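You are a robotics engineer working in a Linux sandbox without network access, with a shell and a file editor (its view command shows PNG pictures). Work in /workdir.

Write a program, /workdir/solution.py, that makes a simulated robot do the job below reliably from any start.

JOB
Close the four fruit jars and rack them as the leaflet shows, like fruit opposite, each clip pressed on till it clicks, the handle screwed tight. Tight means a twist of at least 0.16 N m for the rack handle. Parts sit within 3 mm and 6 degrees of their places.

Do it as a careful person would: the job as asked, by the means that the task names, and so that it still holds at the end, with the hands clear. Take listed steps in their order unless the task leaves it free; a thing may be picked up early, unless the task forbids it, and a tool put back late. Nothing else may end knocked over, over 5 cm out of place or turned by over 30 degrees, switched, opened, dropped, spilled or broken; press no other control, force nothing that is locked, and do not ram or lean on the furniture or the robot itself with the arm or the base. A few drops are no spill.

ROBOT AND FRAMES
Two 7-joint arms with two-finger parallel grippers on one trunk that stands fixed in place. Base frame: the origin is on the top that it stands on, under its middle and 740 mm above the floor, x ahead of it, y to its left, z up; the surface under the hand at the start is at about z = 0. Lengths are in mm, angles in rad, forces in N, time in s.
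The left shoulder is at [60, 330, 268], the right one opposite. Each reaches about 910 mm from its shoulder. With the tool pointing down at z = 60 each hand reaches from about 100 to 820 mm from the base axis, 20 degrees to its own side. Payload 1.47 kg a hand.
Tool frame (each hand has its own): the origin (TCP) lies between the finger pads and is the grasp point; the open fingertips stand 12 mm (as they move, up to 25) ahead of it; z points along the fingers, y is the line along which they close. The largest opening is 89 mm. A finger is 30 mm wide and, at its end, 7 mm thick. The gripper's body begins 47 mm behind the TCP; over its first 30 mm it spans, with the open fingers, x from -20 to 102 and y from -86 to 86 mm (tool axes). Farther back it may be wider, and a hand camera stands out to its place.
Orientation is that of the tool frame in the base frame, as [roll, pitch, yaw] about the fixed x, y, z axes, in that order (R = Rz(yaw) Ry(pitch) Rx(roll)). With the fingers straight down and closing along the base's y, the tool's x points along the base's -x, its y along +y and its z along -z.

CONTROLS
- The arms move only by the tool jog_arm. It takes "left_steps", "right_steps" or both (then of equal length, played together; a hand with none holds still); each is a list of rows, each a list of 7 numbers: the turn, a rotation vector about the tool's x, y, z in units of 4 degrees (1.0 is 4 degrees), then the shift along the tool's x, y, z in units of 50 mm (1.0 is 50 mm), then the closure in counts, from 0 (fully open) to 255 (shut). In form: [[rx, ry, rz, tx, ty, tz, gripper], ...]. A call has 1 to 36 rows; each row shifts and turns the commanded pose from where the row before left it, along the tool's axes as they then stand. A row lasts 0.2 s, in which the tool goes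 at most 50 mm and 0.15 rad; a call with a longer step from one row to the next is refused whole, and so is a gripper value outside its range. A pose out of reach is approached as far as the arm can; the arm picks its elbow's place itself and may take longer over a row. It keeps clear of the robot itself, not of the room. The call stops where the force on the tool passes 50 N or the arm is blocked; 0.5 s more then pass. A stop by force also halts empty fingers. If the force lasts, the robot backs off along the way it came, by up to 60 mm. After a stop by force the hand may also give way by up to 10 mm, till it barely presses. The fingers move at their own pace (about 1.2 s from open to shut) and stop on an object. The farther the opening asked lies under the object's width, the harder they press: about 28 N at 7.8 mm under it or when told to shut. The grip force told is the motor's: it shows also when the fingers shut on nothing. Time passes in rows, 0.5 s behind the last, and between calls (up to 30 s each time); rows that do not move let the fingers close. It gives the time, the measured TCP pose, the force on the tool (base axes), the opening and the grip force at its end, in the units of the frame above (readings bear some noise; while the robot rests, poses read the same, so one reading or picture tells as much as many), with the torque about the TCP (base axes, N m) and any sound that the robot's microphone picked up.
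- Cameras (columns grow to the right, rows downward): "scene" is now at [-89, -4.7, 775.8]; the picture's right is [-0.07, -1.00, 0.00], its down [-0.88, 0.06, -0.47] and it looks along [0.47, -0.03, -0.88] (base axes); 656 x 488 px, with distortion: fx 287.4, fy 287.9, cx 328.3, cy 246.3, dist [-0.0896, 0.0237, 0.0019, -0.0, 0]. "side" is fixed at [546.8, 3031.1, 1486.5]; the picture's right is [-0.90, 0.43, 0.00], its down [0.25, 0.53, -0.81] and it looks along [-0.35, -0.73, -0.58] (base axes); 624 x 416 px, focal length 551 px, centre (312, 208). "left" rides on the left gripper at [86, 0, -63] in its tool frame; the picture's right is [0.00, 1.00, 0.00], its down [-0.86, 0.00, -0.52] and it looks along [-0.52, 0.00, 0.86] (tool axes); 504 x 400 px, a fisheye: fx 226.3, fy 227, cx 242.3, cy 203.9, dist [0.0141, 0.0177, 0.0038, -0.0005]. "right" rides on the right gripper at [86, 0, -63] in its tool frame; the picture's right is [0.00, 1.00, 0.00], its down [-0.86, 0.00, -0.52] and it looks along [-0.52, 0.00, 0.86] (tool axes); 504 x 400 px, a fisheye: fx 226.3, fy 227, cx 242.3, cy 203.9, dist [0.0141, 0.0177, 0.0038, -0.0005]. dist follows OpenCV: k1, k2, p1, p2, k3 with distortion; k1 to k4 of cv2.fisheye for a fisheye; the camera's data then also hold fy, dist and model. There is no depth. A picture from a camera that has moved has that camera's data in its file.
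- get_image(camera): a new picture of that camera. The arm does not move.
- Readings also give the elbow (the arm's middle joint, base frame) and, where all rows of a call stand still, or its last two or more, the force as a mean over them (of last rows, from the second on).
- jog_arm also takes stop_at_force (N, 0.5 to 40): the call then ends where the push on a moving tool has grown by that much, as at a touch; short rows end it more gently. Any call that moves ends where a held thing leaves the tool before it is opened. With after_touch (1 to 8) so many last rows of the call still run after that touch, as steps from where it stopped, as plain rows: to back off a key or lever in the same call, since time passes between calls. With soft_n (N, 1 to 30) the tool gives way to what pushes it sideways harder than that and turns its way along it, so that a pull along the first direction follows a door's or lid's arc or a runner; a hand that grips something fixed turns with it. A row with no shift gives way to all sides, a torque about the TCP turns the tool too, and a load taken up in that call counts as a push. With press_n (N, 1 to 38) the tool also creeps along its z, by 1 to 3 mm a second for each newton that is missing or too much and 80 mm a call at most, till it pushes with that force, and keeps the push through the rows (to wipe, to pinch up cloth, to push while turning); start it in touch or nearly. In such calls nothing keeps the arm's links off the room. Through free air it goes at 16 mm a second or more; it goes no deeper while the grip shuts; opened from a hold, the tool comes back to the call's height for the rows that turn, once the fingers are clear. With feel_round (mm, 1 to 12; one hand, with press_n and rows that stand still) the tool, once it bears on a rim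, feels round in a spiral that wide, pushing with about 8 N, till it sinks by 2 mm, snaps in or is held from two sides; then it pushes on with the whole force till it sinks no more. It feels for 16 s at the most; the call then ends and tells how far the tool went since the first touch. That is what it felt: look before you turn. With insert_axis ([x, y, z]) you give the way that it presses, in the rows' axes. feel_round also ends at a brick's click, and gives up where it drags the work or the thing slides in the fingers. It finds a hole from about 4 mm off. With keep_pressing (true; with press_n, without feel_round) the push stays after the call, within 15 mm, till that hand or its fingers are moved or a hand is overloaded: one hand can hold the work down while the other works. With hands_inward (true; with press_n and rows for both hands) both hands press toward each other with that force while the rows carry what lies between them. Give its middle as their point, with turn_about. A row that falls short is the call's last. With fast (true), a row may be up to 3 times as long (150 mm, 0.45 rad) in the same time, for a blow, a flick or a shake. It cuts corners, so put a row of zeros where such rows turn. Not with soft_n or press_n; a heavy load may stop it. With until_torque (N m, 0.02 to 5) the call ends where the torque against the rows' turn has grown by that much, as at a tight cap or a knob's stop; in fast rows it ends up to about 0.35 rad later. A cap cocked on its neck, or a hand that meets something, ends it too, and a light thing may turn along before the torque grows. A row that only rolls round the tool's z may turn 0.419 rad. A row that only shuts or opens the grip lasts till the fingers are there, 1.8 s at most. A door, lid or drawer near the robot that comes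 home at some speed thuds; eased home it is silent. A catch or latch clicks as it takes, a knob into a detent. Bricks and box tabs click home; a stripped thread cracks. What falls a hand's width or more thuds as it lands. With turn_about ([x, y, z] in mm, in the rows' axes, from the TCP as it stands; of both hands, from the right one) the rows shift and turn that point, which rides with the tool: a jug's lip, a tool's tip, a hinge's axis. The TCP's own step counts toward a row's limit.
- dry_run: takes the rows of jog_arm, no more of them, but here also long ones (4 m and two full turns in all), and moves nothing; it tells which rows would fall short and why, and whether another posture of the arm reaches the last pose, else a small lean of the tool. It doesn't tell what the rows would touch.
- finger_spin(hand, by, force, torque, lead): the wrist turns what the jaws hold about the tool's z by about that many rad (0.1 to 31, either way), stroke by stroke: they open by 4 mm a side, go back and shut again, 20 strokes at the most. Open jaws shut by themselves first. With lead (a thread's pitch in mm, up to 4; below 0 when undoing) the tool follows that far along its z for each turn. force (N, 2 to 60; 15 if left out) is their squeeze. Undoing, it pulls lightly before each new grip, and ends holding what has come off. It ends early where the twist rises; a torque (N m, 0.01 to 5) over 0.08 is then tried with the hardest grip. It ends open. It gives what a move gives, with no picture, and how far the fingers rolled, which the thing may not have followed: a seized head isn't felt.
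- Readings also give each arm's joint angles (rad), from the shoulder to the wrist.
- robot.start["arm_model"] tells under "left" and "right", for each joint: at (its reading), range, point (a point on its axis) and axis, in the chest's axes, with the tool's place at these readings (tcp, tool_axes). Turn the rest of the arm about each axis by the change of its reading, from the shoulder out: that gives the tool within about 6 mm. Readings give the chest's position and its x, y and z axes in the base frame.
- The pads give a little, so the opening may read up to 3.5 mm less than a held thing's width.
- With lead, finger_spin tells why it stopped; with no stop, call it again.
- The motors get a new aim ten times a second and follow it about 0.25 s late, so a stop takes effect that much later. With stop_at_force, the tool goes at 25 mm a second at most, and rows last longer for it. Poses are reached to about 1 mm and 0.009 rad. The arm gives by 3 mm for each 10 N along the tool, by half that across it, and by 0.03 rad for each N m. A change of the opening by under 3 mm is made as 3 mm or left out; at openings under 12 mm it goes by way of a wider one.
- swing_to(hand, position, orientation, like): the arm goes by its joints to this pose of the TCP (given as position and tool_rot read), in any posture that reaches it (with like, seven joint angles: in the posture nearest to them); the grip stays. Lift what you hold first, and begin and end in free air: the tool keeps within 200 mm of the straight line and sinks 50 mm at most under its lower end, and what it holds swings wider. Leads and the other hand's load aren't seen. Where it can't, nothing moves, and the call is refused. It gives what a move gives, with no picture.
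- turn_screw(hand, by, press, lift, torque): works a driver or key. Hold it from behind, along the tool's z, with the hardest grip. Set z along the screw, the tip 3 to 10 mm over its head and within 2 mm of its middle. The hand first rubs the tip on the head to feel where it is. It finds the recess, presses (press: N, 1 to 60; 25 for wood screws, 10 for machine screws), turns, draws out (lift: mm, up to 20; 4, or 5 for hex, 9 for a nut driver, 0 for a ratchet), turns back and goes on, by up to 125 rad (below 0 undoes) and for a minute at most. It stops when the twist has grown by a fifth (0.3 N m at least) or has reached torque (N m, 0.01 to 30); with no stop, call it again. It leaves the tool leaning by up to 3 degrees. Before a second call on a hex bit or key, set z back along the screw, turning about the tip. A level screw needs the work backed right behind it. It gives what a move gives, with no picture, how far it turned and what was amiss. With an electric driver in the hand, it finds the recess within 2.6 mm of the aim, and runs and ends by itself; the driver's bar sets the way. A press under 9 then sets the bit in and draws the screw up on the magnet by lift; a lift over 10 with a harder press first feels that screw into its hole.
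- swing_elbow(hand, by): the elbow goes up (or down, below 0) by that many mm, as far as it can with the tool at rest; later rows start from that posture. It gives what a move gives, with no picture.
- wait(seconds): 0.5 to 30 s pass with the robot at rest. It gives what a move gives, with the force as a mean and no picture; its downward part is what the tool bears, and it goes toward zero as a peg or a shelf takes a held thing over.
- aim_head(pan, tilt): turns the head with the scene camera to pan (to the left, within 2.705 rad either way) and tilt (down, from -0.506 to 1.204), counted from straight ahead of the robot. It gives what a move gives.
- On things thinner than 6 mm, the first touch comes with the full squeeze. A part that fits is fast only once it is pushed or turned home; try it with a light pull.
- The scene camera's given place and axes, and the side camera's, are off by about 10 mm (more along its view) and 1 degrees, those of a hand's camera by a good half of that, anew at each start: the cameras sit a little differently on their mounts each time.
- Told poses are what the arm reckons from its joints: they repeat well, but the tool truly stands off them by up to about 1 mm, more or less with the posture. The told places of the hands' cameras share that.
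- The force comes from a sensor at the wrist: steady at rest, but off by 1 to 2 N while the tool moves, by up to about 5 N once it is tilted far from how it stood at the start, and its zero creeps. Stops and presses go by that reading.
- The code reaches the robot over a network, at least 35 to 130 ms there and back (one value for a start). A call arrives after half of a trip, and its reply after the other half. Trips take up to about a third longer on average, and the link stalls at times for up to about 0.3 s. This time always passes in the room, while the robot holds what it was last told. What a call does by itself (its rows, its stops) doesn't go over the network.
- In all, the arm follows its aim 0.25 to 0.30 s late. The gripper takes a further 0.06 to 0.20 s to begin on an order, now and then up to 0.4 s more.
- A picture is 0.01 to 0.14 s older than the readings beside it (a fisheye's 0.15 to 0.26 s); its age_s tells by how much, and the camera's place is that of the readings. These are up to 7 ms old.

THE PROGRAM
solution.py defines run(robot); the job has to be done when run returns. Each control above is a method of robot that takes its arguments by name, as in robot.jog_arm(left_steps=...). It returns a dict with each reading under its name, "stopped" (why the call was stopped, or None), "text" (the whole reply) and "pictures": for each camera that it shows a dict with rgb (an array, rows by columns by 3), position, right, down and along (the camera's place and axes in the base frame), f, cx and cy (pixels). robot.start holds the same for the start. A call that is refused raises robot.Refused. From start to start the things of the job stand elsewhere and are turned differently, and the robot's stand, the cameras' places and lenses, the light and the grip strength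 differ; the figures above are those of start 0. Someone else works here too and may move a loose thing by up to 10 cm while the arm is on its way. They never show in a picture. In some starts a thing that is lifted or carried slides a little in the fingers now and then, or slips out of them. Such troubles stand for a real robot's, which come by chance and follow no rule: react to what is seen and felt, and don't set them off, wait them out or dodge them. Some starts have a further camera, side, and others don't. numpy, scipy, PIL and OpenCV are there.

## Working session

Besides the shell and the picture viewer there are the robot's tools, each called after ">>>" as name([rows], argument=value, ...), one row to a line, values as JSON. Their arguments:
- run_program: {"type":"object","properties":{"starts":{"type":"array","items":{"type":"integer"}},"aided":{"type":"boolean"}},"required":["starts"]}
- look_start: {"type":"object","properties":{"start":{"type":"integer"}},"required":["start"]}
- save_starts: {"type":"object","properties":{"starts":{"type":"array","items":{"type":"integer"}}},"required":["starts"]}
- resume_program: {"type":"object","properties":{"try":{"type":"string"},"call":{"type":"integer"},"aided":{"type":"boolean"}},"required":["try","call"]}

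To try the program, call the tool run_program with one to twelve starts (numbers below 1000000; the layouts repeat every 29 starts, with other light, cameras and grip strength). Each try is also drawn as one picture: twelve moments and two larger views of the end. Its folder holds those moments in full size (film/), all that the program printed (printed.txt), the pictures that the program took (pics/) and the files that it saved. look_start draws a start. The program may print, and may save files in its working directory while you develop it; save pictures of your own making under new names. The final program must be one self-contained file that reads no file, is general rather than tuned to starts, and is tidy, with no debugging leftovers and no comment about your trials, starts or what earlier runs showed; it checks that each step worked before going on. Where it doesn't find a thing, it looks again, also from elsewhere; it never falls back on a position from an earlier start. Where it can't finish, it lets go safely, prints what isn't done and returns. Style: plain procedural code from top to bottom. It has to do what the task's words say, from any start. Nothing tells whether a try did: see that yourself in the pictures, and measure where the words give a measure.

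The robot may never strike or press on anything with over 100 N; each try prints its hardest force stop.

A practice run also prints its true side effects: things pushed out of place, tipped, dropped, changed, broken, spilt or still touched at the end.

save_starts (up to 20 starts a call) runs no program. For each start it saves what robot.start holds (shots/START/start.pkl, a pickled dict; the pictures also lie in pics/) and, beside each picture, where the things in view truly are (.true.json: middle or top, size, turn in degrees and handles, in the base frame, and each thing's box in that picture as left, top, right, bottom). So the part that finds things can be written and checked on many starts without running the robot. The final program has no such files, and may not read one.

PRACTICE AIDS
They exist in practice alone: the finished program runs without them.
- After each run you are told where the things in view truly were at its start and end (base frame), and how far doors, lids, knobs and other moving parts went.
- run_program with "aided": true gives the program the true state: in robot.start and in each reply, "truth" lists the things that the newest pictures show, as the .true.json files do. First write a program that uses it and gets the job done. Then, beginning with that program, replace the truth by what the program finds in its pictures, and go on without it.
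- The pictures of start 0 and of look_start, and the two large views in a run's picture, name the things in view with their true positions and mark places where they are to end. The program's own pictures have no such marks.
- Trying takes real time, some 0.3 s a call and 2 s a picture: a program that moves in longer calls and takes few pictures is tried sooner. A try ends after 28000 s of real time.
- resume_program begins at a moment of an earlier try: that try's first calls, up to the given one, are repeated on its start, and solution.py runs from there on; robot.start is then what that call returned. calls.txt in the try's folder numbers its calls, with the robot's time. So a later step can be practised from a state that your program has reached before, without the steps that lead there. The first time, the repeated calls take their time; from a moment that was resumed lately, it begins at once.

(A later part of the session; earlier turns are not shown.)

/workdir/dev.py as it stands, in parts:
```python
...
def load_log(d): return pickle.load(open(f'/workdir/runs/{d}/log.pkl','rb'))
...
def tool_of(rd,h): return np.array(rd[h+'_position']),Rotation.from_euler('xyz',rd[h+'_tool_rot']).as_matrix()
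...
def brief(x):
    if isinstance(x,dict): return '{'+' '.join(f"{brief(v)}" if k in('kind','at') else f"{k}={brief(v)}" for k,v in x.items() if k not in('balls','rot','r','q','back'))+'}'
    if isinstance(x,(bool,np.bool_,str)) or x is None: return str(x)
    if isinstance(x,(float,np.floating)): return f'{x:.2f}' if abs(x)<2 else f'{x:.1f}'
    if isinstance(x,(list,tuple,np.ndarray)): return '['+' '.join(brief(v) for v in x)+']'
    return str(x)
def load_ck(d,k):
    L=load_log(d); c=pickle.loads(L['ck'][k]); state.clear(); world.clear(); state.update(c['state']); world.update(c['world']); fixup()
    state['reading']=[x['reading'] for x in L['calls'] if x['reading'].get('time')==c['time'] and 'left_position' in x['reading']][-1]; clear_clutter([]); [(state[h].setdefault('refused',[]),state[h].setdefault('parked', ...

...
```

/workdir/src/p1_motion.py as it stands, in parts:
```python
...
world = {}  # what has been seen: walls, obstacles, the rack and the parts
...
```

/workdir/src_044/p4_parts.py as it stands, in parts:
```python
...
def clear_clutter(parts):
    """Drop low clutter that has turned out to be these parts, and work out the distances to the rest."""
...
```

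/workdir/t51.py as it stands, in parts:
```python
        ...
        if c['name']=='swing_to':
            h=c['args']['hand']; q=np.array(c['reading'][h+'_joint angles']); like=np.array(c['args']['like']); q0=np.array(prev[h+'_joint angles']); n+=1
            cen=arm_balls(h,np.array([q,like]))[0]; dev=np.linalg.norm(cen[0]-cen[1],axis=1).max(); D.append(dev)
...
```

```bash
cd /workdir && cat > t86.py <<'EOF'
exec(open('dev.py').read())
L=load_log('048_start189'); prev=None
for c in L['calls']:
    r=c['reading']; t=r.get('time')
    if not t or not 640<t<730: continue
    T=sorted([(x['centre'],x.get('tilt')) for x in c['truth'] or [] if 'lid' in x['name'] and x['centre'][0]<360 and x['centre'][1]<-180])
    h=c['hand']
    if h+'_position' not in r: continue
    P,R=tool_of(r,h)
    print(t,c['tag'][-36:],h[0],brief(P),brief(R[:,2]),r[h+'_force'],T,r.get('heard') or '')
EOF
python t86.py | awk '{k=$NF $(NF-1) $(NF-2) $(NF-3); if (k!=p) {print l; print; print ""}; p=k; l=$0}' | head -40;  sed -n '100,113p' runs/048_start189/trace.txt | cut -c1-150
```

```text
640.6 eat_load/touch_down/feel/shift/glide r [386.9 -243.5 94.6] [0.00 -0.00 -1.00] [0.5, 0.5, 0.5] [([299.0, -247.0, 78.0], 0)] 

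726.9 aced/add_clip/press_home/shift/glide r [384.6 -154.9 113.8] [0.01 0.01 -1.00] [-2.7, -0.6, 21.0] [([299.0, -247.0, 78.0], 0)] 
727.7 aced/add_clip/press_home/shift/glide r [384.6 -154.8 112.9] [0.01 0.00 -1.00] [-4.1, -1.7, 24.1] [([299.0, -247.0, 78.0], 0)] snap

727.7 aced/add_clip/press_home/shift/glide r [384.6 -154.8 112.9] [0.01 0.00 -1.00] [-4.1, -1.7, 24.1] [([299.0, -247.0, 78.0], 0)] snap
728.5 traced/add_clip/press_home/glide r [384.5 -154.7 113.0] [0.00 0.01 -1.00] [0.3, 0.8, 1.0] [([341.0, -200.0, 27.0], 5)] 

728.5 traced/add_clip/press_home/glide r [384.5 -154.7 113.0] [0.00 0.01 -1.00] [0.3, 0.8, 1.0] [([341.0, -200.0, 27.0], 5)] 
729.7 traced/add_clip/let_go/grip r [384.6 -154.6 112.9] [0.00 -0.00 -1.00] [0.2, 0.5, 0.4] [([341.0, -200.0, 27.0], 0)] 

== ck14 644.4 advance [3, 3, 3, 3]
644 v66 plan_pick (clip True (right {size: 64.4 opening: 78 cost: 3.95} tilt 22)) [0.9s]
652 v67 see_again ({clip [449.9 -445.6 0.0] yaw: 345.36 way: lying s0.47} -> {clip [450.0 -445.2 0.0] yaw: 347.64 way: lying s0.54}) [0.0s]
664 v67 pick ({clip size: 64.4 opening: 78 [-14.9 0.7 24.1]} 64.8) [0.5s]
   ~ 667.2 right [0.28, -0.09, 0.06, 2.18, -0.58, 1.55, -0.99] [0.12, -0.08, 0.22, 2.17, -0.58, 1.54, -1.0]
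684 v67 touch_down ([360.0 0.0 0.0] high 1.75) [0.1s]
688 v67 plan_pick (clip True (right {size: 14.8 opening: 28 cost: 1.58} tilt 0)) [0.1s]
   ~ 695.7 right [0.83, 0.04, 0.0, 2.27, 0.0, 0.83, 1.87] [0.98, 0.04, -0.14, 2.26, 0.01, 0.84, 1.86]
696 v68 see_again ({clip [360.7 0.0 0.0] yaw: -149.67 way: standing} -> {clip [362.7 0.4 0.0] yaw: -150.15 way: standing s0.44}) [0.0s]
708 v68 pick ({clip size: 14.8 opening: 28 [0.0 0.0 54.0]} 14.8) [0.5s]
712 v69 see_rack (True {rack [341.2 -201.1 0.0] yaw: 2.16}) [0.4s]
720 v69 touch_down ([383.0 -155.2 59.4] high 0.86) [0.1s]
   ! 727.7 traced/add_clip/press_home/shift/glide snap 
728 v69 press_home (24.1 [384.5 -154.7 113.0]) [0.1s]
```

```bash
cd /workdir
cat > t87.py <<'EOF'
exec(open('dev.py').read())
for d in ('048_start178','048_start184'):
    L=load_log(d); last=None; n=0
    for c in L['calls']:
        if 'left_position' in c['reading']: last=c['reading']
        if c['name']=='dry_run' and c['text']:
            h=c['hand']; P,R=tool_of(last,h); n+=1
            print(d,last['time'],h,brief(P),'z',brief(R[:,2]),'x',brief(R[:,0]),brief(last[h+'_joint angles']))
            if n<3: print('    ',c['text'][:600].replace('\n',' '))
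            else: print('    ',c['text'][:140].replace('\n',' '))
EOF
python t87.py
```

```text
(no output)
```

```bash
cd /workdir && cat > t87.py <<'EOF'
exec(open('dev.py').read())
for d in ('048_start178','048_start184'):
    load_ck(d,1); L=load_log(d); last=None; n=0; C=L['calls']
    world.update(L['world']); clear_clutter([])
    for i,c in enumerate(C[:-1]):
        if 'left_position' in c['reading']: last=c['reading']
        if c['name']=='dry_run' and 'pick' not in C[i+1]['tag'].split('/')[-3:] and 'aim_at' not in C[i+1]['tag']:
            h=c['hand']; P,R=tool_of(last,h); n+=1
            print(d,last['time'],h,brief(P),'z',brief(R[:,2]),'x',brief(R[:,0]),brief(last[h+'_joint angles']),{k:v for k,v in c['reading'].items()} if n<2 else '')
EOF
python t87.py | cut -c1-900; grep -n "dry_run" runs/048_start178/calls.txt | tail -14 | head -3
```

```text
048_start178 1084.2 right [242.1 -369.5 82.6] z [-0.82 0.35 -0.46] x [-0.04 0.76 0.65] [-0.30 0.32 -0.01 2.3 0.08 1.58 -2.3] {'stopped': None, 'right hand would fall short': "row 9 (row 9: the arm would meet the robot's body; short by 10.0 mm and 0.0 rad; no clear posture reaches the last pose from here; it does with the tool turned by [-0.017, 0.192, 0.175] rad about the base axes)"}
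048_start184 1247.0 right [220.2 -375.8 66.9] z [-0.52 0.77 -0.37] x [-0.21 0.31 0.93] [-1.74 0.67 0.99 2.4 -0.11 1.48 -2.6] {'stopped': None, 'right hand would fall short': "row 6, 7, 8, 9 (row 6: the arm would meet the robot's body; short by 5.0 mm and 0.0 rad; no clear posture reaches the last pose from here)"}
625:625 897.2 s dry_run
660:660 945.8 s dry_run
666:666 957.3 s dry_run
```

```bash
cd /workdir && ls && wc -l src/*.py
```

```text
c0.npy
cal1.py
cam.py
d1.py
d2.py
d3.py
d4.py
dbg1.py
dev.py
e1.py
e2.py
e3.py
e4.py
e5.py
ev.py
hist.py
inject.txt
kin.py
log.py
m1.py
m2.py
m3.py
m4.py
m5.py
m6.py
mk.sh
mont.py
names.py
p_a.py
pa1.py
pa2.py
pa3.py
pa4.py
pa5.py
pa6.py
pa7.py
pa8.py
pa9.py
pb1.py
pb2.py
pb3.py
pb4.py
pics
resume.txt
runs
shots
sm.sh
sol_044.py
solution.py
src
src_029
src_031
src_032
src_036
src_037
src_038
src_041
src_043
src_044
start0
sub.py
summ.py
t1.py
t10.py
t11.py
t12.py
t13.py
t14.py
t15.py
t16.py
t17.py
t18.py
t19.py
t2.py
t20.py
t21.py
t22.py
t23.py
t24.py
t25.py
t26.py
t27.py
t27a.txt
t27b.txt
t28.py
t29.py
t3.py
t30.py
t31.py
t32.py
t33.py
t34.py
t35.py
t36.py
t37.py
t4.py
t40.py
t41.py
t42.py
t43.py
t43b.py
t44.py
t45.py
t46.py
t47.py
t48.py
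t49.py
t5.py
t50.py
t51.py
t52.py
t53.py
t54.py
t55.py
t6.py
t60.py
t61.py
t62.py
t63.py
t64.py
t65.py
t66.py
t67.py
t68.py
t69.py
t7.py
t70.py
t71.py
t72.py
t73.py
t74.py
t75.py
t76.py
t77.py
t78.py
t79.py
t8.py
t80.py
t81.py
t82.py
t83.py
t84.py
t85.py
t86.py
t87.py
t9.py
v
x1.py
x10.py
x11.py
x12.py
x13.py
x14.py
x15.py
x16.py
x17.py
x18.py
x19.py
x2.py
x3.py
x4.py
x5.py
x6.py
x7.py
x8.py
x9.py
xlib.py
xw.py
xw2.py
   499 src/p1_motion.py
   171 src/p2_camera.py
   173 src/p3_room.py
   479 src/p4_parts.py
   271 src/p5_survey.py
   603 src/p6_carry.py
   307 src/p7_job.py
  2503 total
```

```bash
cd /workdir && cat src/p1_motion.py
```

```text
"""Close four fruit jars and rack them: jars, rings, lids, clips, then the handle.

Lengths are in mm and forces in N. A pose is a pair (position, rotation matrix).
"""
import cv2
import numpy as np
from scipy import ndimage
from scipy.optimize import least_squares
from scipy.spatial.transform import Rotation

HANDS = ("left", "right")
UP = np.array([0.0, 0.0, 1.0])
DOWN = np.diag([-1.0, 1.0, -1.0])
OPEN = 88.8
CAMERA_AT = np.array([86.0, 0.0, -63.0])
SIGHT_LINE = np.array([-0.342, 0.0, 0.9397])  # from the camera, clear of the fingers
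LENS_EDGE = 0.47  # cosine of the widest angle at which a hand's camera is of use
MAST = np.array([(20 - 0.15 * z, 0, z, 55) for z in range(10, 850, 70)], float)
BASES = np.array([(60, y, z, 68) for y in (-330, 330) for z in range(10, 200, 45)], float)
TRUNK = np.r_[MAST, BASES]
WALL_GAP = 18.0  # the wall stands at least this far off the bench's edge
STAND_DEPTH = 195.0  # from the leaflets' feet to the bench's back edge
LEAFLET_LEAN, LEAFLET_TOP = np.radians(20), 325.0
FIXED_POSTS = np.array([(60, 330, 66, 12), (60, 330, 52, 190), (60, -330, 66, 12), (60, -330, 52, 190),
                        (0, 0, 60, 200)], float)
CLUTTER_AREA, CELL = ((-60, 760), (-850, 750)), 6.0
HANDLE_LENGTH = 134.6  # from its foot to the middle of its bar
HOVER = 85.0  # how far above its work a hand stops to look
CLEAR_HEIGHT = 104.0  # a load this high up clears all that stands in the rack
BY_SOCKET = 75.0  # a racked jar may be in the way of taking a part that is this near
WITHDRAW = 40.0  # how far open fingers draw back from a part, along their own line

SOCKETS = np.array([(44, 44, 8), (-44, 44, 8), (-44, -44, 8), (44, -44, 8)], float)
HOLES = np.array([s + (x, y, 0) for s in SOCKETS for x, y in ((0, 0), (14, 0), (0, 14), (-14, 0), (0, -14))])
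JARS = ("cherry", "plum")
LAYERS = (JARS * 2, ("ring",) * 4, ("lid",) * 4, ("clip",) * 4)  # what goes onto the four sockets, in this order
SEATS = {"cherry": 8, "plum": 8, "ring": 68.5, "lid": 71, "clip": 58}  # the height of a racked part's underside
RESTS = {**SEATS, "ring": 77, "clip": 59.4, "handle": 21.8}  # where that is when the part first bears on something
LEDGES = {"cherry": 14, "plum": 14, "lid": 6, "handle": 7.2}  # how much higher it rests beside its place
HEIGHTS = {"cherry": 69, "plum": 69, "ring": 3, "lid": 14, "clip": 41.5}
ON_SIDE = {"clip": (28.5, 8), "lid": (7, 28.5)}  # lying: from its underside to its place, and its axis's height
STUD_TOP = 28.6

state = {}  # the robot, its last reading, and per hand: model, aim, opening, load, camera
world = {}  # what has been seen: walls, obstacles, the rack and the parts


class Trouble(Exception):
    """A step did not work out; the caller may look again and retry."""


class Missing(Exception):
    """A part is not at its place or not in the fingers; it has to be looked for."""


def miss(kind, place, reason):
    state["missing"] = (kind, place)
    raise Missing(f"the {kind} {reason}")


# ---------------------------------------------------------------- geometry

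def turn(axis, degrees):
    return Rotation.from_rotvec(np.asarray(axis, float) * np.radians(degrees)).as_matrix()


def swung_onto(a, b):
    """The smallest rotation that turns the direction a into b."""
    return Rotation.align_vectors([unit(b)], [unit(a)])[0].as_matrix()


def tipped(tilts):
    """Rotations for rows of tilts, in degrees about the x and y axes."""
    return Rotation.from_rotvec(np.c_[tilts, np.zeros(len(tilts))], degrees=True).as_matrix()


def unit(v):
    return v / (np.linalg.norm(v, axis=-1, keepdims=True) + 1e-12)


def heading(degrees):
    return np.array([np.cos(np.radians(degrees)), np.sin(np.radians(degrees)), 0.0])


def bearing(v):
    return float(np.degrees(np.arctan2(v[1], v[0])))


def at_height(p, z):
    return np.array([p[0], p[1], z], float)


def apart(p, q):
    return float(np.hypot(p[0] - q[0], p[1] - q[1]))


def angle_between(r0, r1):
    return float(np.degrees(Rotation.from_matrix(r0.T @ r1).magnitude()))


def tip_reach(width):
    """How far the fingertips stand ahead of the TCP at this opening."""
    return float(np.interp(width, [0, 6, 16, 26, 37, 47, 58, 68, 78, 89],
                           [23.9, 24.3, 24.8, 24.6, 23.9, 23.0, 21.2, 18.8, 15.8, 11.8]))


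# ---------------------------------------------------------------- kinematics

def load_arm(start, hand):
    model = start["arm_model"][hand]
    chest = np.array(start["chest position"])
    axes = unit(np.array(model["axis"]))
    cross = np.array([np.cross(np.eye(3), axis) for axis in axes])
    return {"at": np.array(model["at"]), "range": np.array(model["range"]), "axes": axes,
            "points": np.array(model["point"]) + chest, "cross": cross, "cross2": cross @ cross,
            "tcp": np.array(model["tcp"]) + chest, "side": float(np.sign(axes[0, 2])),
            "tool": Rotation.from_matrix(np.array(model["tool_axes"]).T).as_matrix()}


def forward(hand, q):
    """Tool positions, tool rotations, joint points and joint axes for rows of joint angles."""
    arm = state[hand]["arm"]
    change = (np.atleast_2d(q) - arm["at"])[:, :, None, None]
    n = len(change)
    rot, shift = np.tile(np.eye(3), (n, 1, 1)), np.zeros((n, 3))
    points, axes = np.empty((n, 7, 3)), np.empty((n, 7, 3))
    for j in range(7):
        points[:, j] = rot @ arm["points"][j] + shift
        axes[:, j] = rot @ arm["axes"][j]
        rot = rot @ (np.eye(3) + np.sin(change[:, j]) * arm["cross"][j]
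                     + (1 - np.cos(change[:, j])) * arm["cross2"][j])
        shift = points[:, j] - rot @ arm["points"][j]
    return rot @ arm["tcp"] + shift, rot @ arm["tool"], points, axes


def inverse(hand, p, r, q, steps=25):
    """Joint angles for the poses (p, r) from the guesses q; the third joint keeps its guess."""
    q = np.array(np.atleast_2d(q), float)
    for _ in range(steps):
        now_p, now_r, points, axes = forward(hand, q)
        twist = Rotation.from_matrix(r @ now_r.transpose(0, 2, 1)).as_rotvec()
        error = np.concatenate([(p - now_p) / 300, twist], 1)
        jac = np.concatenate([np.cross(axes, now_p[:, None] - points) / 300, axes], 2)
        jac[:, 2] = 0
        gram = jac.transpose(0, 2, 1) @ jac + 3e-4 * np.eye(6)
        step = (jac @ np.linalg.solve(gram, error[..., None]))[..., 0]
        q += step * np.minimum(1, 0.5 / (np.abs(step).max(1, keepdims=True) + 1e-9))
    q[:, ::2] = (q[:, ::2] + np.pi) % (2 * np.pi) - np.pi
    return q, (np.abs(error).max(1) < 2e-3) & (limit_margin(hand, q) > 0.1)


def limit_margin(hand, q):
    limits = state[hand]["arm"]["range"]
    return np.minimum(q - limits[:, 0], limits[:, 1] - q).min(-1)


def postures(hand, p, r):
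    """Elbow-up postures for the poses (p, r): their joint angles and the pose each belongs to."""
    arm = state[hand]["arm"]
    wrist = p - 250 * r[:, :, 2] - arm["points"][0]
    facing = arm["side"] * np.arctan2(wrist[:, 1], wrist[:, 0])
    styles = [(0.0, 0.0)] + [(s * swivel, s * roll) for s in (1, -1)
                             for swivel, roll in ((0, 1.6), (0.5, 0), (1.0, 0), (0.8, -2.8), (1.3, -2.6))]
    guesses = np.array([[a - 0.8 * swivel, -0.2, swivel, 2.0, roll, 1.0 if abs(roll) < 2 else -0.8, 0.0]
                        for a in facing for swivel, roll in styles])
    index = np.repeat(np.arange(len(p)), len(styles))
    _, now_r, _, axes = forward(hand, guesses)
    twist = Rotation.from_matrix(r[index] @ now_r.transpose(0, 2, 1)).as_rotvec()
    guesses[:, 6] = (twist * axes[:, 6]).sum(1)
    q, good = inverse(hand, p[index], r[index], guesses)
    good &= (q[:, 3] > 0.55) & (np.abs(q[:, 0]) < 2.5)
    return q[good], index[good]


def awkwardness(hand, q):
    """A cost that is small for plain postures away from the joints' ends and full stretch."""
    return (0.5 * np.abs(q[:, 2]) + 0.3 * np.abs(q[:, 4]) + 4 * np.maximum(0, 0.45 - limit_margin(hand, q))
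            + 2 * np.maximum(0, 1.0 - q[:, 3]) + np.maximum(0, 0.3 - q[:, 5]))


# ---------------------------------------------------------------- clearance

def hand_balls(width):
    """The gripper and its camera as balls (x, y, z, radius) in the tool frame."""
    tip, y = tip_reach(width), width / 2
    balls = [(0, 0, -150, 42), (0, 0, -112, 40), (86, 0, -72, 22), (48, 0, -92, 16), (0, 0, -67, 21),
             (-45, 0, -112, 18)]
    for s in (-1, 1):
        balls += [(x, s * (y + 3.5), tip - back, 4) for x in (-11, 0, 11) for back in (4, 13)]
        balls += [(x, s * (y + 6), tip - 28, 7) for x in (-8, 8)]
        balls += [(0, s * (y + 10), tip - 46, 15), (0, s * (44 + y / 2), -62, 20), (0, s * 30, -80, 26)]
    return np.array(balls, float)


def place_balls(balls, p, r):
    centres = p[:, None] + np.einsum("nij,kj->nki", r, balls[:, :3])
    return centres, balls[:, 3]


def arm_balls(hand, q):
    """The arm's links as balls, from the shoulder to the wrist, and the tool poses."""
    p, r, points, axes = forward(hand, q)
    side = state[hand]["arm"]["side"]
    shoulder, elbow, wrist, flange = points[:, 1], points[:, 3], points[:, 5], points[:, 6]
    upper, fore, z = axes[:, 2] * side, axes[:, 4] * side, r[:, :, 2]
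    a2, a4, a6 = axes[:, 1] * side, axes[:, 3] * side, axes[:, 5] * side
    root = wrist - 342.5 * fore
    balls = [(shoulder, 56), (shoulder + 85 * a2, 56), (shoulder + 85 * a2 + 80 * upper, 56),
             (shoulder + 25 * a2 + 135 * upper, 56), (shoulder + 190 * upper, 50),
             (shoulder + 250 * upper, 54), (elbow, 56), (elbow - 85 * a4, 56),
             (root + 70 * fore - 75 * a4, 56), (root + 120 * fore - 10 * a4, 54), (root + 180 * fore, 46),
             (root + 235 * fore, 44), (root + 285 * fore - 60 * a6, 34), (wrist - 60 * a6, 42), (wrist, 48),
             (flange - 125 * z, 40), (flange - 90 * z, 47), (flange - 45 * z, 44)]
    return np.stack([c for c, _ in balls], 1), np.array([size for _, size in balls], float), p, r


def gap_to_room(centres, radii, skip=()):
    """Per row, the least gap from the balls to the walls, the leaflets, the clutter and the parts."""
    parts = [part for part in world["parts"] if not any(part is skipped for skipped in skip)]
    cells = (centres - (CLUTTER_AREA[0][0], CLUTTER_AREA[1][0], 0)) / CELL
    gap = ndimage.map_coordinates(world["clutter"], cells.transpose(2, 0, 1), order=1, mode="nearest")
    for planes in world["solids"] + [planes for part in parts for planes in solids_of(part)]:
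        gap = np.minimum(gap, (centres @ planes[:, :3].T - planes[:, 3]).max(-1))
    for posts in [FIXED_POSTS[:2], FIXED_POSTS[2:4], FIXED_POSTS[4:]] + [np.array(posts_of(part)) for part in parts]:
        extent = np.ptp(posts[:, :2], axis=0).max() + posts[:, 2].max()
        near = ((np.abs(centres[..., :2] - posts[0, :2]).max(-1) < extent + radii + 40)
                & (centres[..., 2] < posts[:, 3].max() + radii + 40))
        points = centres[near][:, None]
        side = np.hypot(points[..., 0] - posts[:, 0], points[..., 1] - posts[:, 1]) - posts[:, 2]
        above = points[..., 2] - posts[:, 3]
        outside = np.hypot(np.maximum(side, 0), np.maximum(above, 0))
        gap[near] = np.minimum(gap[near], (outside + np.minimum(np.maximum(side, above), 0)).min(1))
    return np.minimum((gap - radii).min(1), 40)


def gap_between(centres, radii, others, other_radii):
    distance = np.linalg.norm(centres[:, :, None] - others[..., None, :, :], axis=-1)
    return (distance - radii[:, None] - other_radii).min((1, 2))


def bench_gap(p, r, width):
    """How high the gripper, bar its fingers, stays above the bench."""
    centres, radii = place_balls(hand_balls(width), p, r)
    return (centres[:, :, 2] - radii)[:, radii > 10].min(1)


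def hand_gap(p, r, width, skip=()):
    return np.minimum(gap_to_room(*place_balls(hand_balls(width), p, r), skip), bench_gap(p, r, width))


def arm_gap(hand, q):
    """The gap of the arm's links to the room, and of arm and gripper to the rest of the robot."""
    centres, radii, p, r = arm_balls(hand, q)
    gap = np.minimum(gap_to_room(centres[:, 2:], radii[2:]), (centres[:, 4:, 2] - radii[4:]).min(1)) - 8
    balls = hand_balls(OPEN)
    grip, grip_radii = place_balls(balls[balls[:, 3] > 10], p, r)
    whole, whole_radii = np.concatenate([centres[:, 2:], grip], 1), np.r_[radii[2:], grip_radii]
    gap = np.minimum(gap, gap_between(whole[:, 10:], whole_radii[10:], centres[:, :5], radii[:5]) - 25)
    gap = np.minimum(gap, gap_between(whole[:, 8:], whole_radii[8:], BASES[:, :3], BASES[:, 3]) - 12)
    gap = np.minimum(gap, gap_between(grip, grip_radii, centres[:, 5:12], radii[5:12]))
    for refused in state[hand]["refused"]:
        gap = np.minimum(gap, 200 * np.abs((q - refused) * (1, 1, 1, 1, 0.6, 0.6, 0.4)).max(1) - 30)
    links, link_radii, other_p, other_r = arm_balls(other(hand), state[other(hand)]["rest"])
    fingers, finger_radii = place_balls(balls[balls[:, 3] > 10], other_p, other_r)
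    rest = np.concatenate([links[0], fingers[0], MAST[2:, :3]])
    rest_radii = np.r_[link_radii, finger_radii, MAST[2:, 3] - 30]
    return np.minimum(gap, gap_between(whole, whole_radii, rest, rest_radii) - 28)


def travel_gaps(hand, q):
    """Per posture, the gaps of gripper and load to the room and the bench, the arm's gap, and one for tipping."""
    p, r, _, _ = forward(hand, q)
    load = state[hand]["load"]
    balls = hand_balls(reading(hand, "grip_width"))
    balls = np.concatenate([balls[balls[:, 3] > 5], [[0, 0, 12, 16]]] + ([load["balls"]] if load else []))
    centres, radii = place_balls(balls, p, r)
    upright = r[:, 2] @ load["rot"][:, 2] if load and load["level"] else np.ones(len(q))
    return np.c_[gap_to_room(centres, radii), (centres[:, :, 2] - radii).min(1) - 50, arm_gap(hand, q),
                 (upright - np.cos(np.radians(11))) * 3000]


# ---------------------------------------------------------------- moving

def command(name, **arguments):
    try:
        reply = getattr(state["robot"], name)(**arguments)
    except state["robot"].Refused as refusal:
        raise Trouble(f"{name} was refused: {refusal}") from None
    if "left_position" in reply:
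        state["reading"] = reply
    if reply.get("heard"):
        state["heard"] = True
    if "left the tool" in (reply.get("stopped") or "") and state[state["working"]]["load"]:
        lose_load(state["working"])
    return reply


def lose_load(hand):
    load, (p, r) = state[hand]["load"], pose(hand)
    state[hand]["load"] = None
    miss(load["kind"], p + r @ load["at"], "has slipped out of the fingers")


def reading(hand, name):
    return state["reading"][f"{hand}_{name}"]


def joints(hand):
    return np.array(reading(hand, "joint angles"))


def pose(hand):
    return np.array(reading(hand, "position")), Rotation.from_euler("xyz", reading(hand, "tool_rot")).as_matrix()


def counts(width):
    return float(np.clip(255 * (1 - width / OPEN), 0, 255))


def grip(hand, width):
    """Drive the fingers to this opening (0: the hardest grip) and return the opening they reach."""
    state[hand]["opening"] = width
    reply = command("jog_arm", **{f"{hand}_steps": [[0, 0, 0, 0, 0, 0, counts(width)]]})
    if reply["stopped"]:
        state[hand]["aim"] = pose(hand)
    return reading(hand, "grip_width")


def rows_to(hand, p, r, step):
    """The rows that take the tool from where it is aimed to the pose (p, r) on a straight line."""
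    p0, r0 = state[hand]["aim"]
    twist = Rotation.from_matrix(r0.T @ r).as_rotvec()
    n = int(np.clip(np.ceil(max(np.linalg.norm(p - p0) / step, np.linalg.norm(twist) / 0.1)), 1, 36))
    return [[*(np.degrees(twist / n) / 4).tolist(),
             *((p - p0) @ r0 @ Rotation.from_rotvec(twist * i / n).as_matrix() / n / 50).tolist(),
             counts(state[hand]["opening"])] for i in range(n)]


def glide(hand, p, r=None, step=25.0, **options):
    """Move the tool on a straight line; returns the reply, whose "stopped" tells of a touch."""
    r = state[hand]["aim"][1] if r is None else r
    reply = command("jog_arm", **{f"{hand}_steps": rows_to(hand, p, r, step)}, **options)
    short = "out of reach" in reply["text"]
    state[hand]["aim"] = pose(hand) if reply["stopped"] or short else (np.array(p, float), r)
    if short and np.linalg.norm(pose(hand)[0] - p) > 3 and not reply["stopped"]:
        raise Trouble("the arm falls short")
    return reply


def check_reach(hand, p, r):
    if "fall short" in command("dry_run", **{f"{hand}_steps": rows_to(hand, p, r, 10.0)})["text"]:
        raise Trouble("the arm would fall short")


def settle(hand, p, r, point=0 * UP):
    """Go with care to a nearby pose, exact at a point of the tool; tells whether the way there was free."""
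    if glide(hand, p, r, step=8.0, stop_at_force=8)["stopped"]:
        return False
    for _ in range(2):
        error = p - pose(hand)[0] + (r - pose(hand)[1]) @ point
        if np.linalg.norm(error) > 0.4:
            glide(hand, state[hand]["aim"][0] + error)
    return True


def shift(hand, way, **options):
    return glide(hand, state[hand]["aim"][0] + way, **options)


def feel(hand, way, force):
    """Move slowly, stopping at a touch of about that force; tells whether there was one."""
    return bool(shift(hand, way, step=2.0, stop_at_force=force)["stopped"])


def line_of(q0, q1):
    return np.linspace(q0, q1, int(np.abs(q1 - q0).max() / 0.07) + 3)


def free_legs(hand, legs, floors, wanted):
    """Which straight legs in joint space keep the wanted distance; near tight ends less is asked."""
    if not legs:
        return np.zeros(0, bool)
    lines = [line_of(a, b) for a, b in legs]
    q = np.concatenate(lines)
    for end, gaps in floors:
        wanted = np.minimum(wanted, gaps - 2 + 25 * np.abs(q - end)[:, :6].max(1, keepdims=True))
    bad = (travel_gaps(hand, q) < wanted).any(1)
    return np.array([not part.any() for part in np.split(bad, np.cumsum([len(line) for line in lines])[:-1])])


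def waypoints(hand, starts, ends, spread, random):
    """Postures scattered about and above the lines from some of the starts to some of the ends."""
    first, last = (random.choice(postures, 60) for postures in (starts, ends))
    share = random.uniform(0, 1, (60, 7))
    share[:30] = share[:30, :1].round()
    via = first + share * (last - first)
    p, r, _, _ = forward(hand, via)
    p += random.normal(0, 150 * spread, p.shape) + UP * random.uniform(np.where(p[:, 2:] > 400, -150, 20), 200)
    load = state[hand]["load"]
    if load and load["level"]:
        r = np.array([turn(UP, bearing(x)) @ load["rot"].T for x in r @ load["rot"][:, 0]])
    via[:, 2] += random.normal(0, spread, 60)
    via, good = inverse(hand, p, r, via, 15)
    return via[good & (via[:, 1] > -1.1)]


def find_route(hand, goal):
    """Postures that lead to the goal: straight, else along two trees of paths grown from either end."""
    start, random = joints(hand), np.random.default_rng(0)
    floors = list(zip((start, goal), travel_gaps(hand, np.array([start, goal]))))
    if free_legs(hand, [(start, goal)], floors, 22.0)[0]:
        return [goal]
    trees = [[[start]], [[goal]]]
    tips = lambda paths: np.array([path[-1] for path in paths])
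    for spread, wanted in ((0.15, 22), (0.4, 22), (0.8, 22), (0.4, 15), (0.6, 15), (0.3, 9), (0.6, 9), (0.8, 9)):
        via = waypoints(hand, *map(tips, trees), spread, random)
        via = via[travel_gaps(hand, via).min(1) > wanted] if len(via) else via
        for paths in trees:
            grown = [paths[k] + [v] for v in via for k in np.argsort(np.abs(tips(paths) - v).sum(1))[:2]]
            free = free_legs(hand, [path[-2:] for path in grown], floors, wanted)
            paths += list({path[-1].tobytes(): path for path, ok in zip(grown, free) if ok}.values())
        routes = sorted(((a, b) for a in trees[0] for b in trees[1]), key=lambda pair: (
            2 * np.abs(pair[0][-1] - pair[1][-1]).sum() + np.abs(np.diff(pair[0] + pair[1][::-1], axis=0)).sum()))[:60]
        for (a, b), free in zip(routes, free_legs(hand, [(a[-1], b[-1]) for a, b in routes], floors, wanted)):
            if free:
                return (a + b[::-1][np.array_equal(a[-1], b[-1]):])[1:]
    raise Trouble("no clear way for the arm")


def travel(hand, goal, p, r):
    """Swing the arm through free air into the posture goal, which holds the tool at (p, r)."""
    stops = [joints(hand)]
    for q in find_route(hand, goal):
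        line = line_of(stops[-1], q)
        places, turns, points, _ = forward(hand, line)
        paces = [np.linalg.norm(np.diff(track, axis=0), axis=1).sum() / most for track, most in (
            (places, 190), (points[:, 5], 150), (turns[:, :, 2], 0.55), (line[:, :6], 0.9), (line[:, 6:], 1.6))]
        stops += list(np.linspace(stops[-1], q, int(max(paces)) + 2)[1:])
    places, turns, _, _ = forward(hand, np.array(stops))
    places[-1], turns[-1] = p, r
    for q, place, rot in list(zip(stops, places, turns))[1:]:
        try:
            reply = command("swing_to", hand=hand, position=place.tolist(), like=q.tolist(),
                            orientation=Rotation.from_matrix(rot).as_euler("xyz").tolist())
        except Trouble:
            state[hand]["refused"] = state[hand]["refused"][-7:] + [q]
            raise
        state[hand]["aim"] = pose(hand) if reply["stopped"] else (place, rot)
        if reply["stopped"]:
            raise Trouble(reply["stopped"])


def rank_poses(hand, options, skip=(), extra=0, most=40):
    """Sort out the options that the arm can take up; the best come first.

    An option holds the working pose "p", "r", the way "back" from it to where the hand hovers,
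    the fingers' "opening" and a "cost". Those returned also hold the hovering posture "q", and
    a cost raised by tight gaps and awkward postures.
    """
    if not options:
        return []
    p, r, back, opening = (np.array([o[key] for o in options]) for key in ("p", "r", "back", "opening"))
    away, gap = -WITHDRAW * r[:, :, 2], np.zeros(len(options))
    for width in set(opening):
        same = opening == width
        gap[same] = np.min([hand_gap((p + way)[same], r[same], width, skip)
                            for way in (0 * back, 0.15 * back, 0.5 * back, back, away)], 0)
    cost = np.array([o["cost"] for o in options]) + 12 / (np.maximum(gap, 0) + 2)
    order = [i for i in np.argsort(cost) if gap[i] >= world["margin"] + extra]
    ranked = []
    for first in range(0, min(len(order), 6 * most), most):
        chosen = np.array(order[first:first + most])
        low, index = postures(hand, p[chosen], r[chosen])
        if not len(low):
            continue
        index = chosen[index]
        high, good = inverse(hand, p[index] + back[index], r[index], low, 12)
        drawn, clear = inverse(hand, p[index] + away[index], r[index], low, 8)
        room = np.min([arm_gap(hand, q) for q in (low, high, drawn)], 0)
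        total = (cost[index] + np.maximum(awkwardness(hand, low), awkwardness(hand, high))
                 + 10 / (np.maximum(room, 0) + 5) + 0.06 * np.abs(high - joints(hand)).sum(1))
        good &= clear & (room > world["margin"] - 1) & (np.abs(high - low).max(1) < 1.0)
        ranked += [{**options[index[k]], "q": high[k], "cost": total[k], "number": index[k], "skip": skip}
                   for k in np.flatnonzero(good)]
        if len({o["number"] for o in ranked}) >= 6:
            break
    return sorted(ranked, key=lambda o: o["cost"])


def hover_at(hand, ranked, what):
    """Travel to the hovering pose of the first option that works, and return that option."""
    reason = "out of reach"
    for option in ranked[:6]:
        try:
            travel(hand, option["q"], option["p"] + option["back"], option["r"])
            return option
        except Trouble as trouble:
            reason = str(trouble)
    raise Trouble(f"can't get to {what}: {reason}")
```

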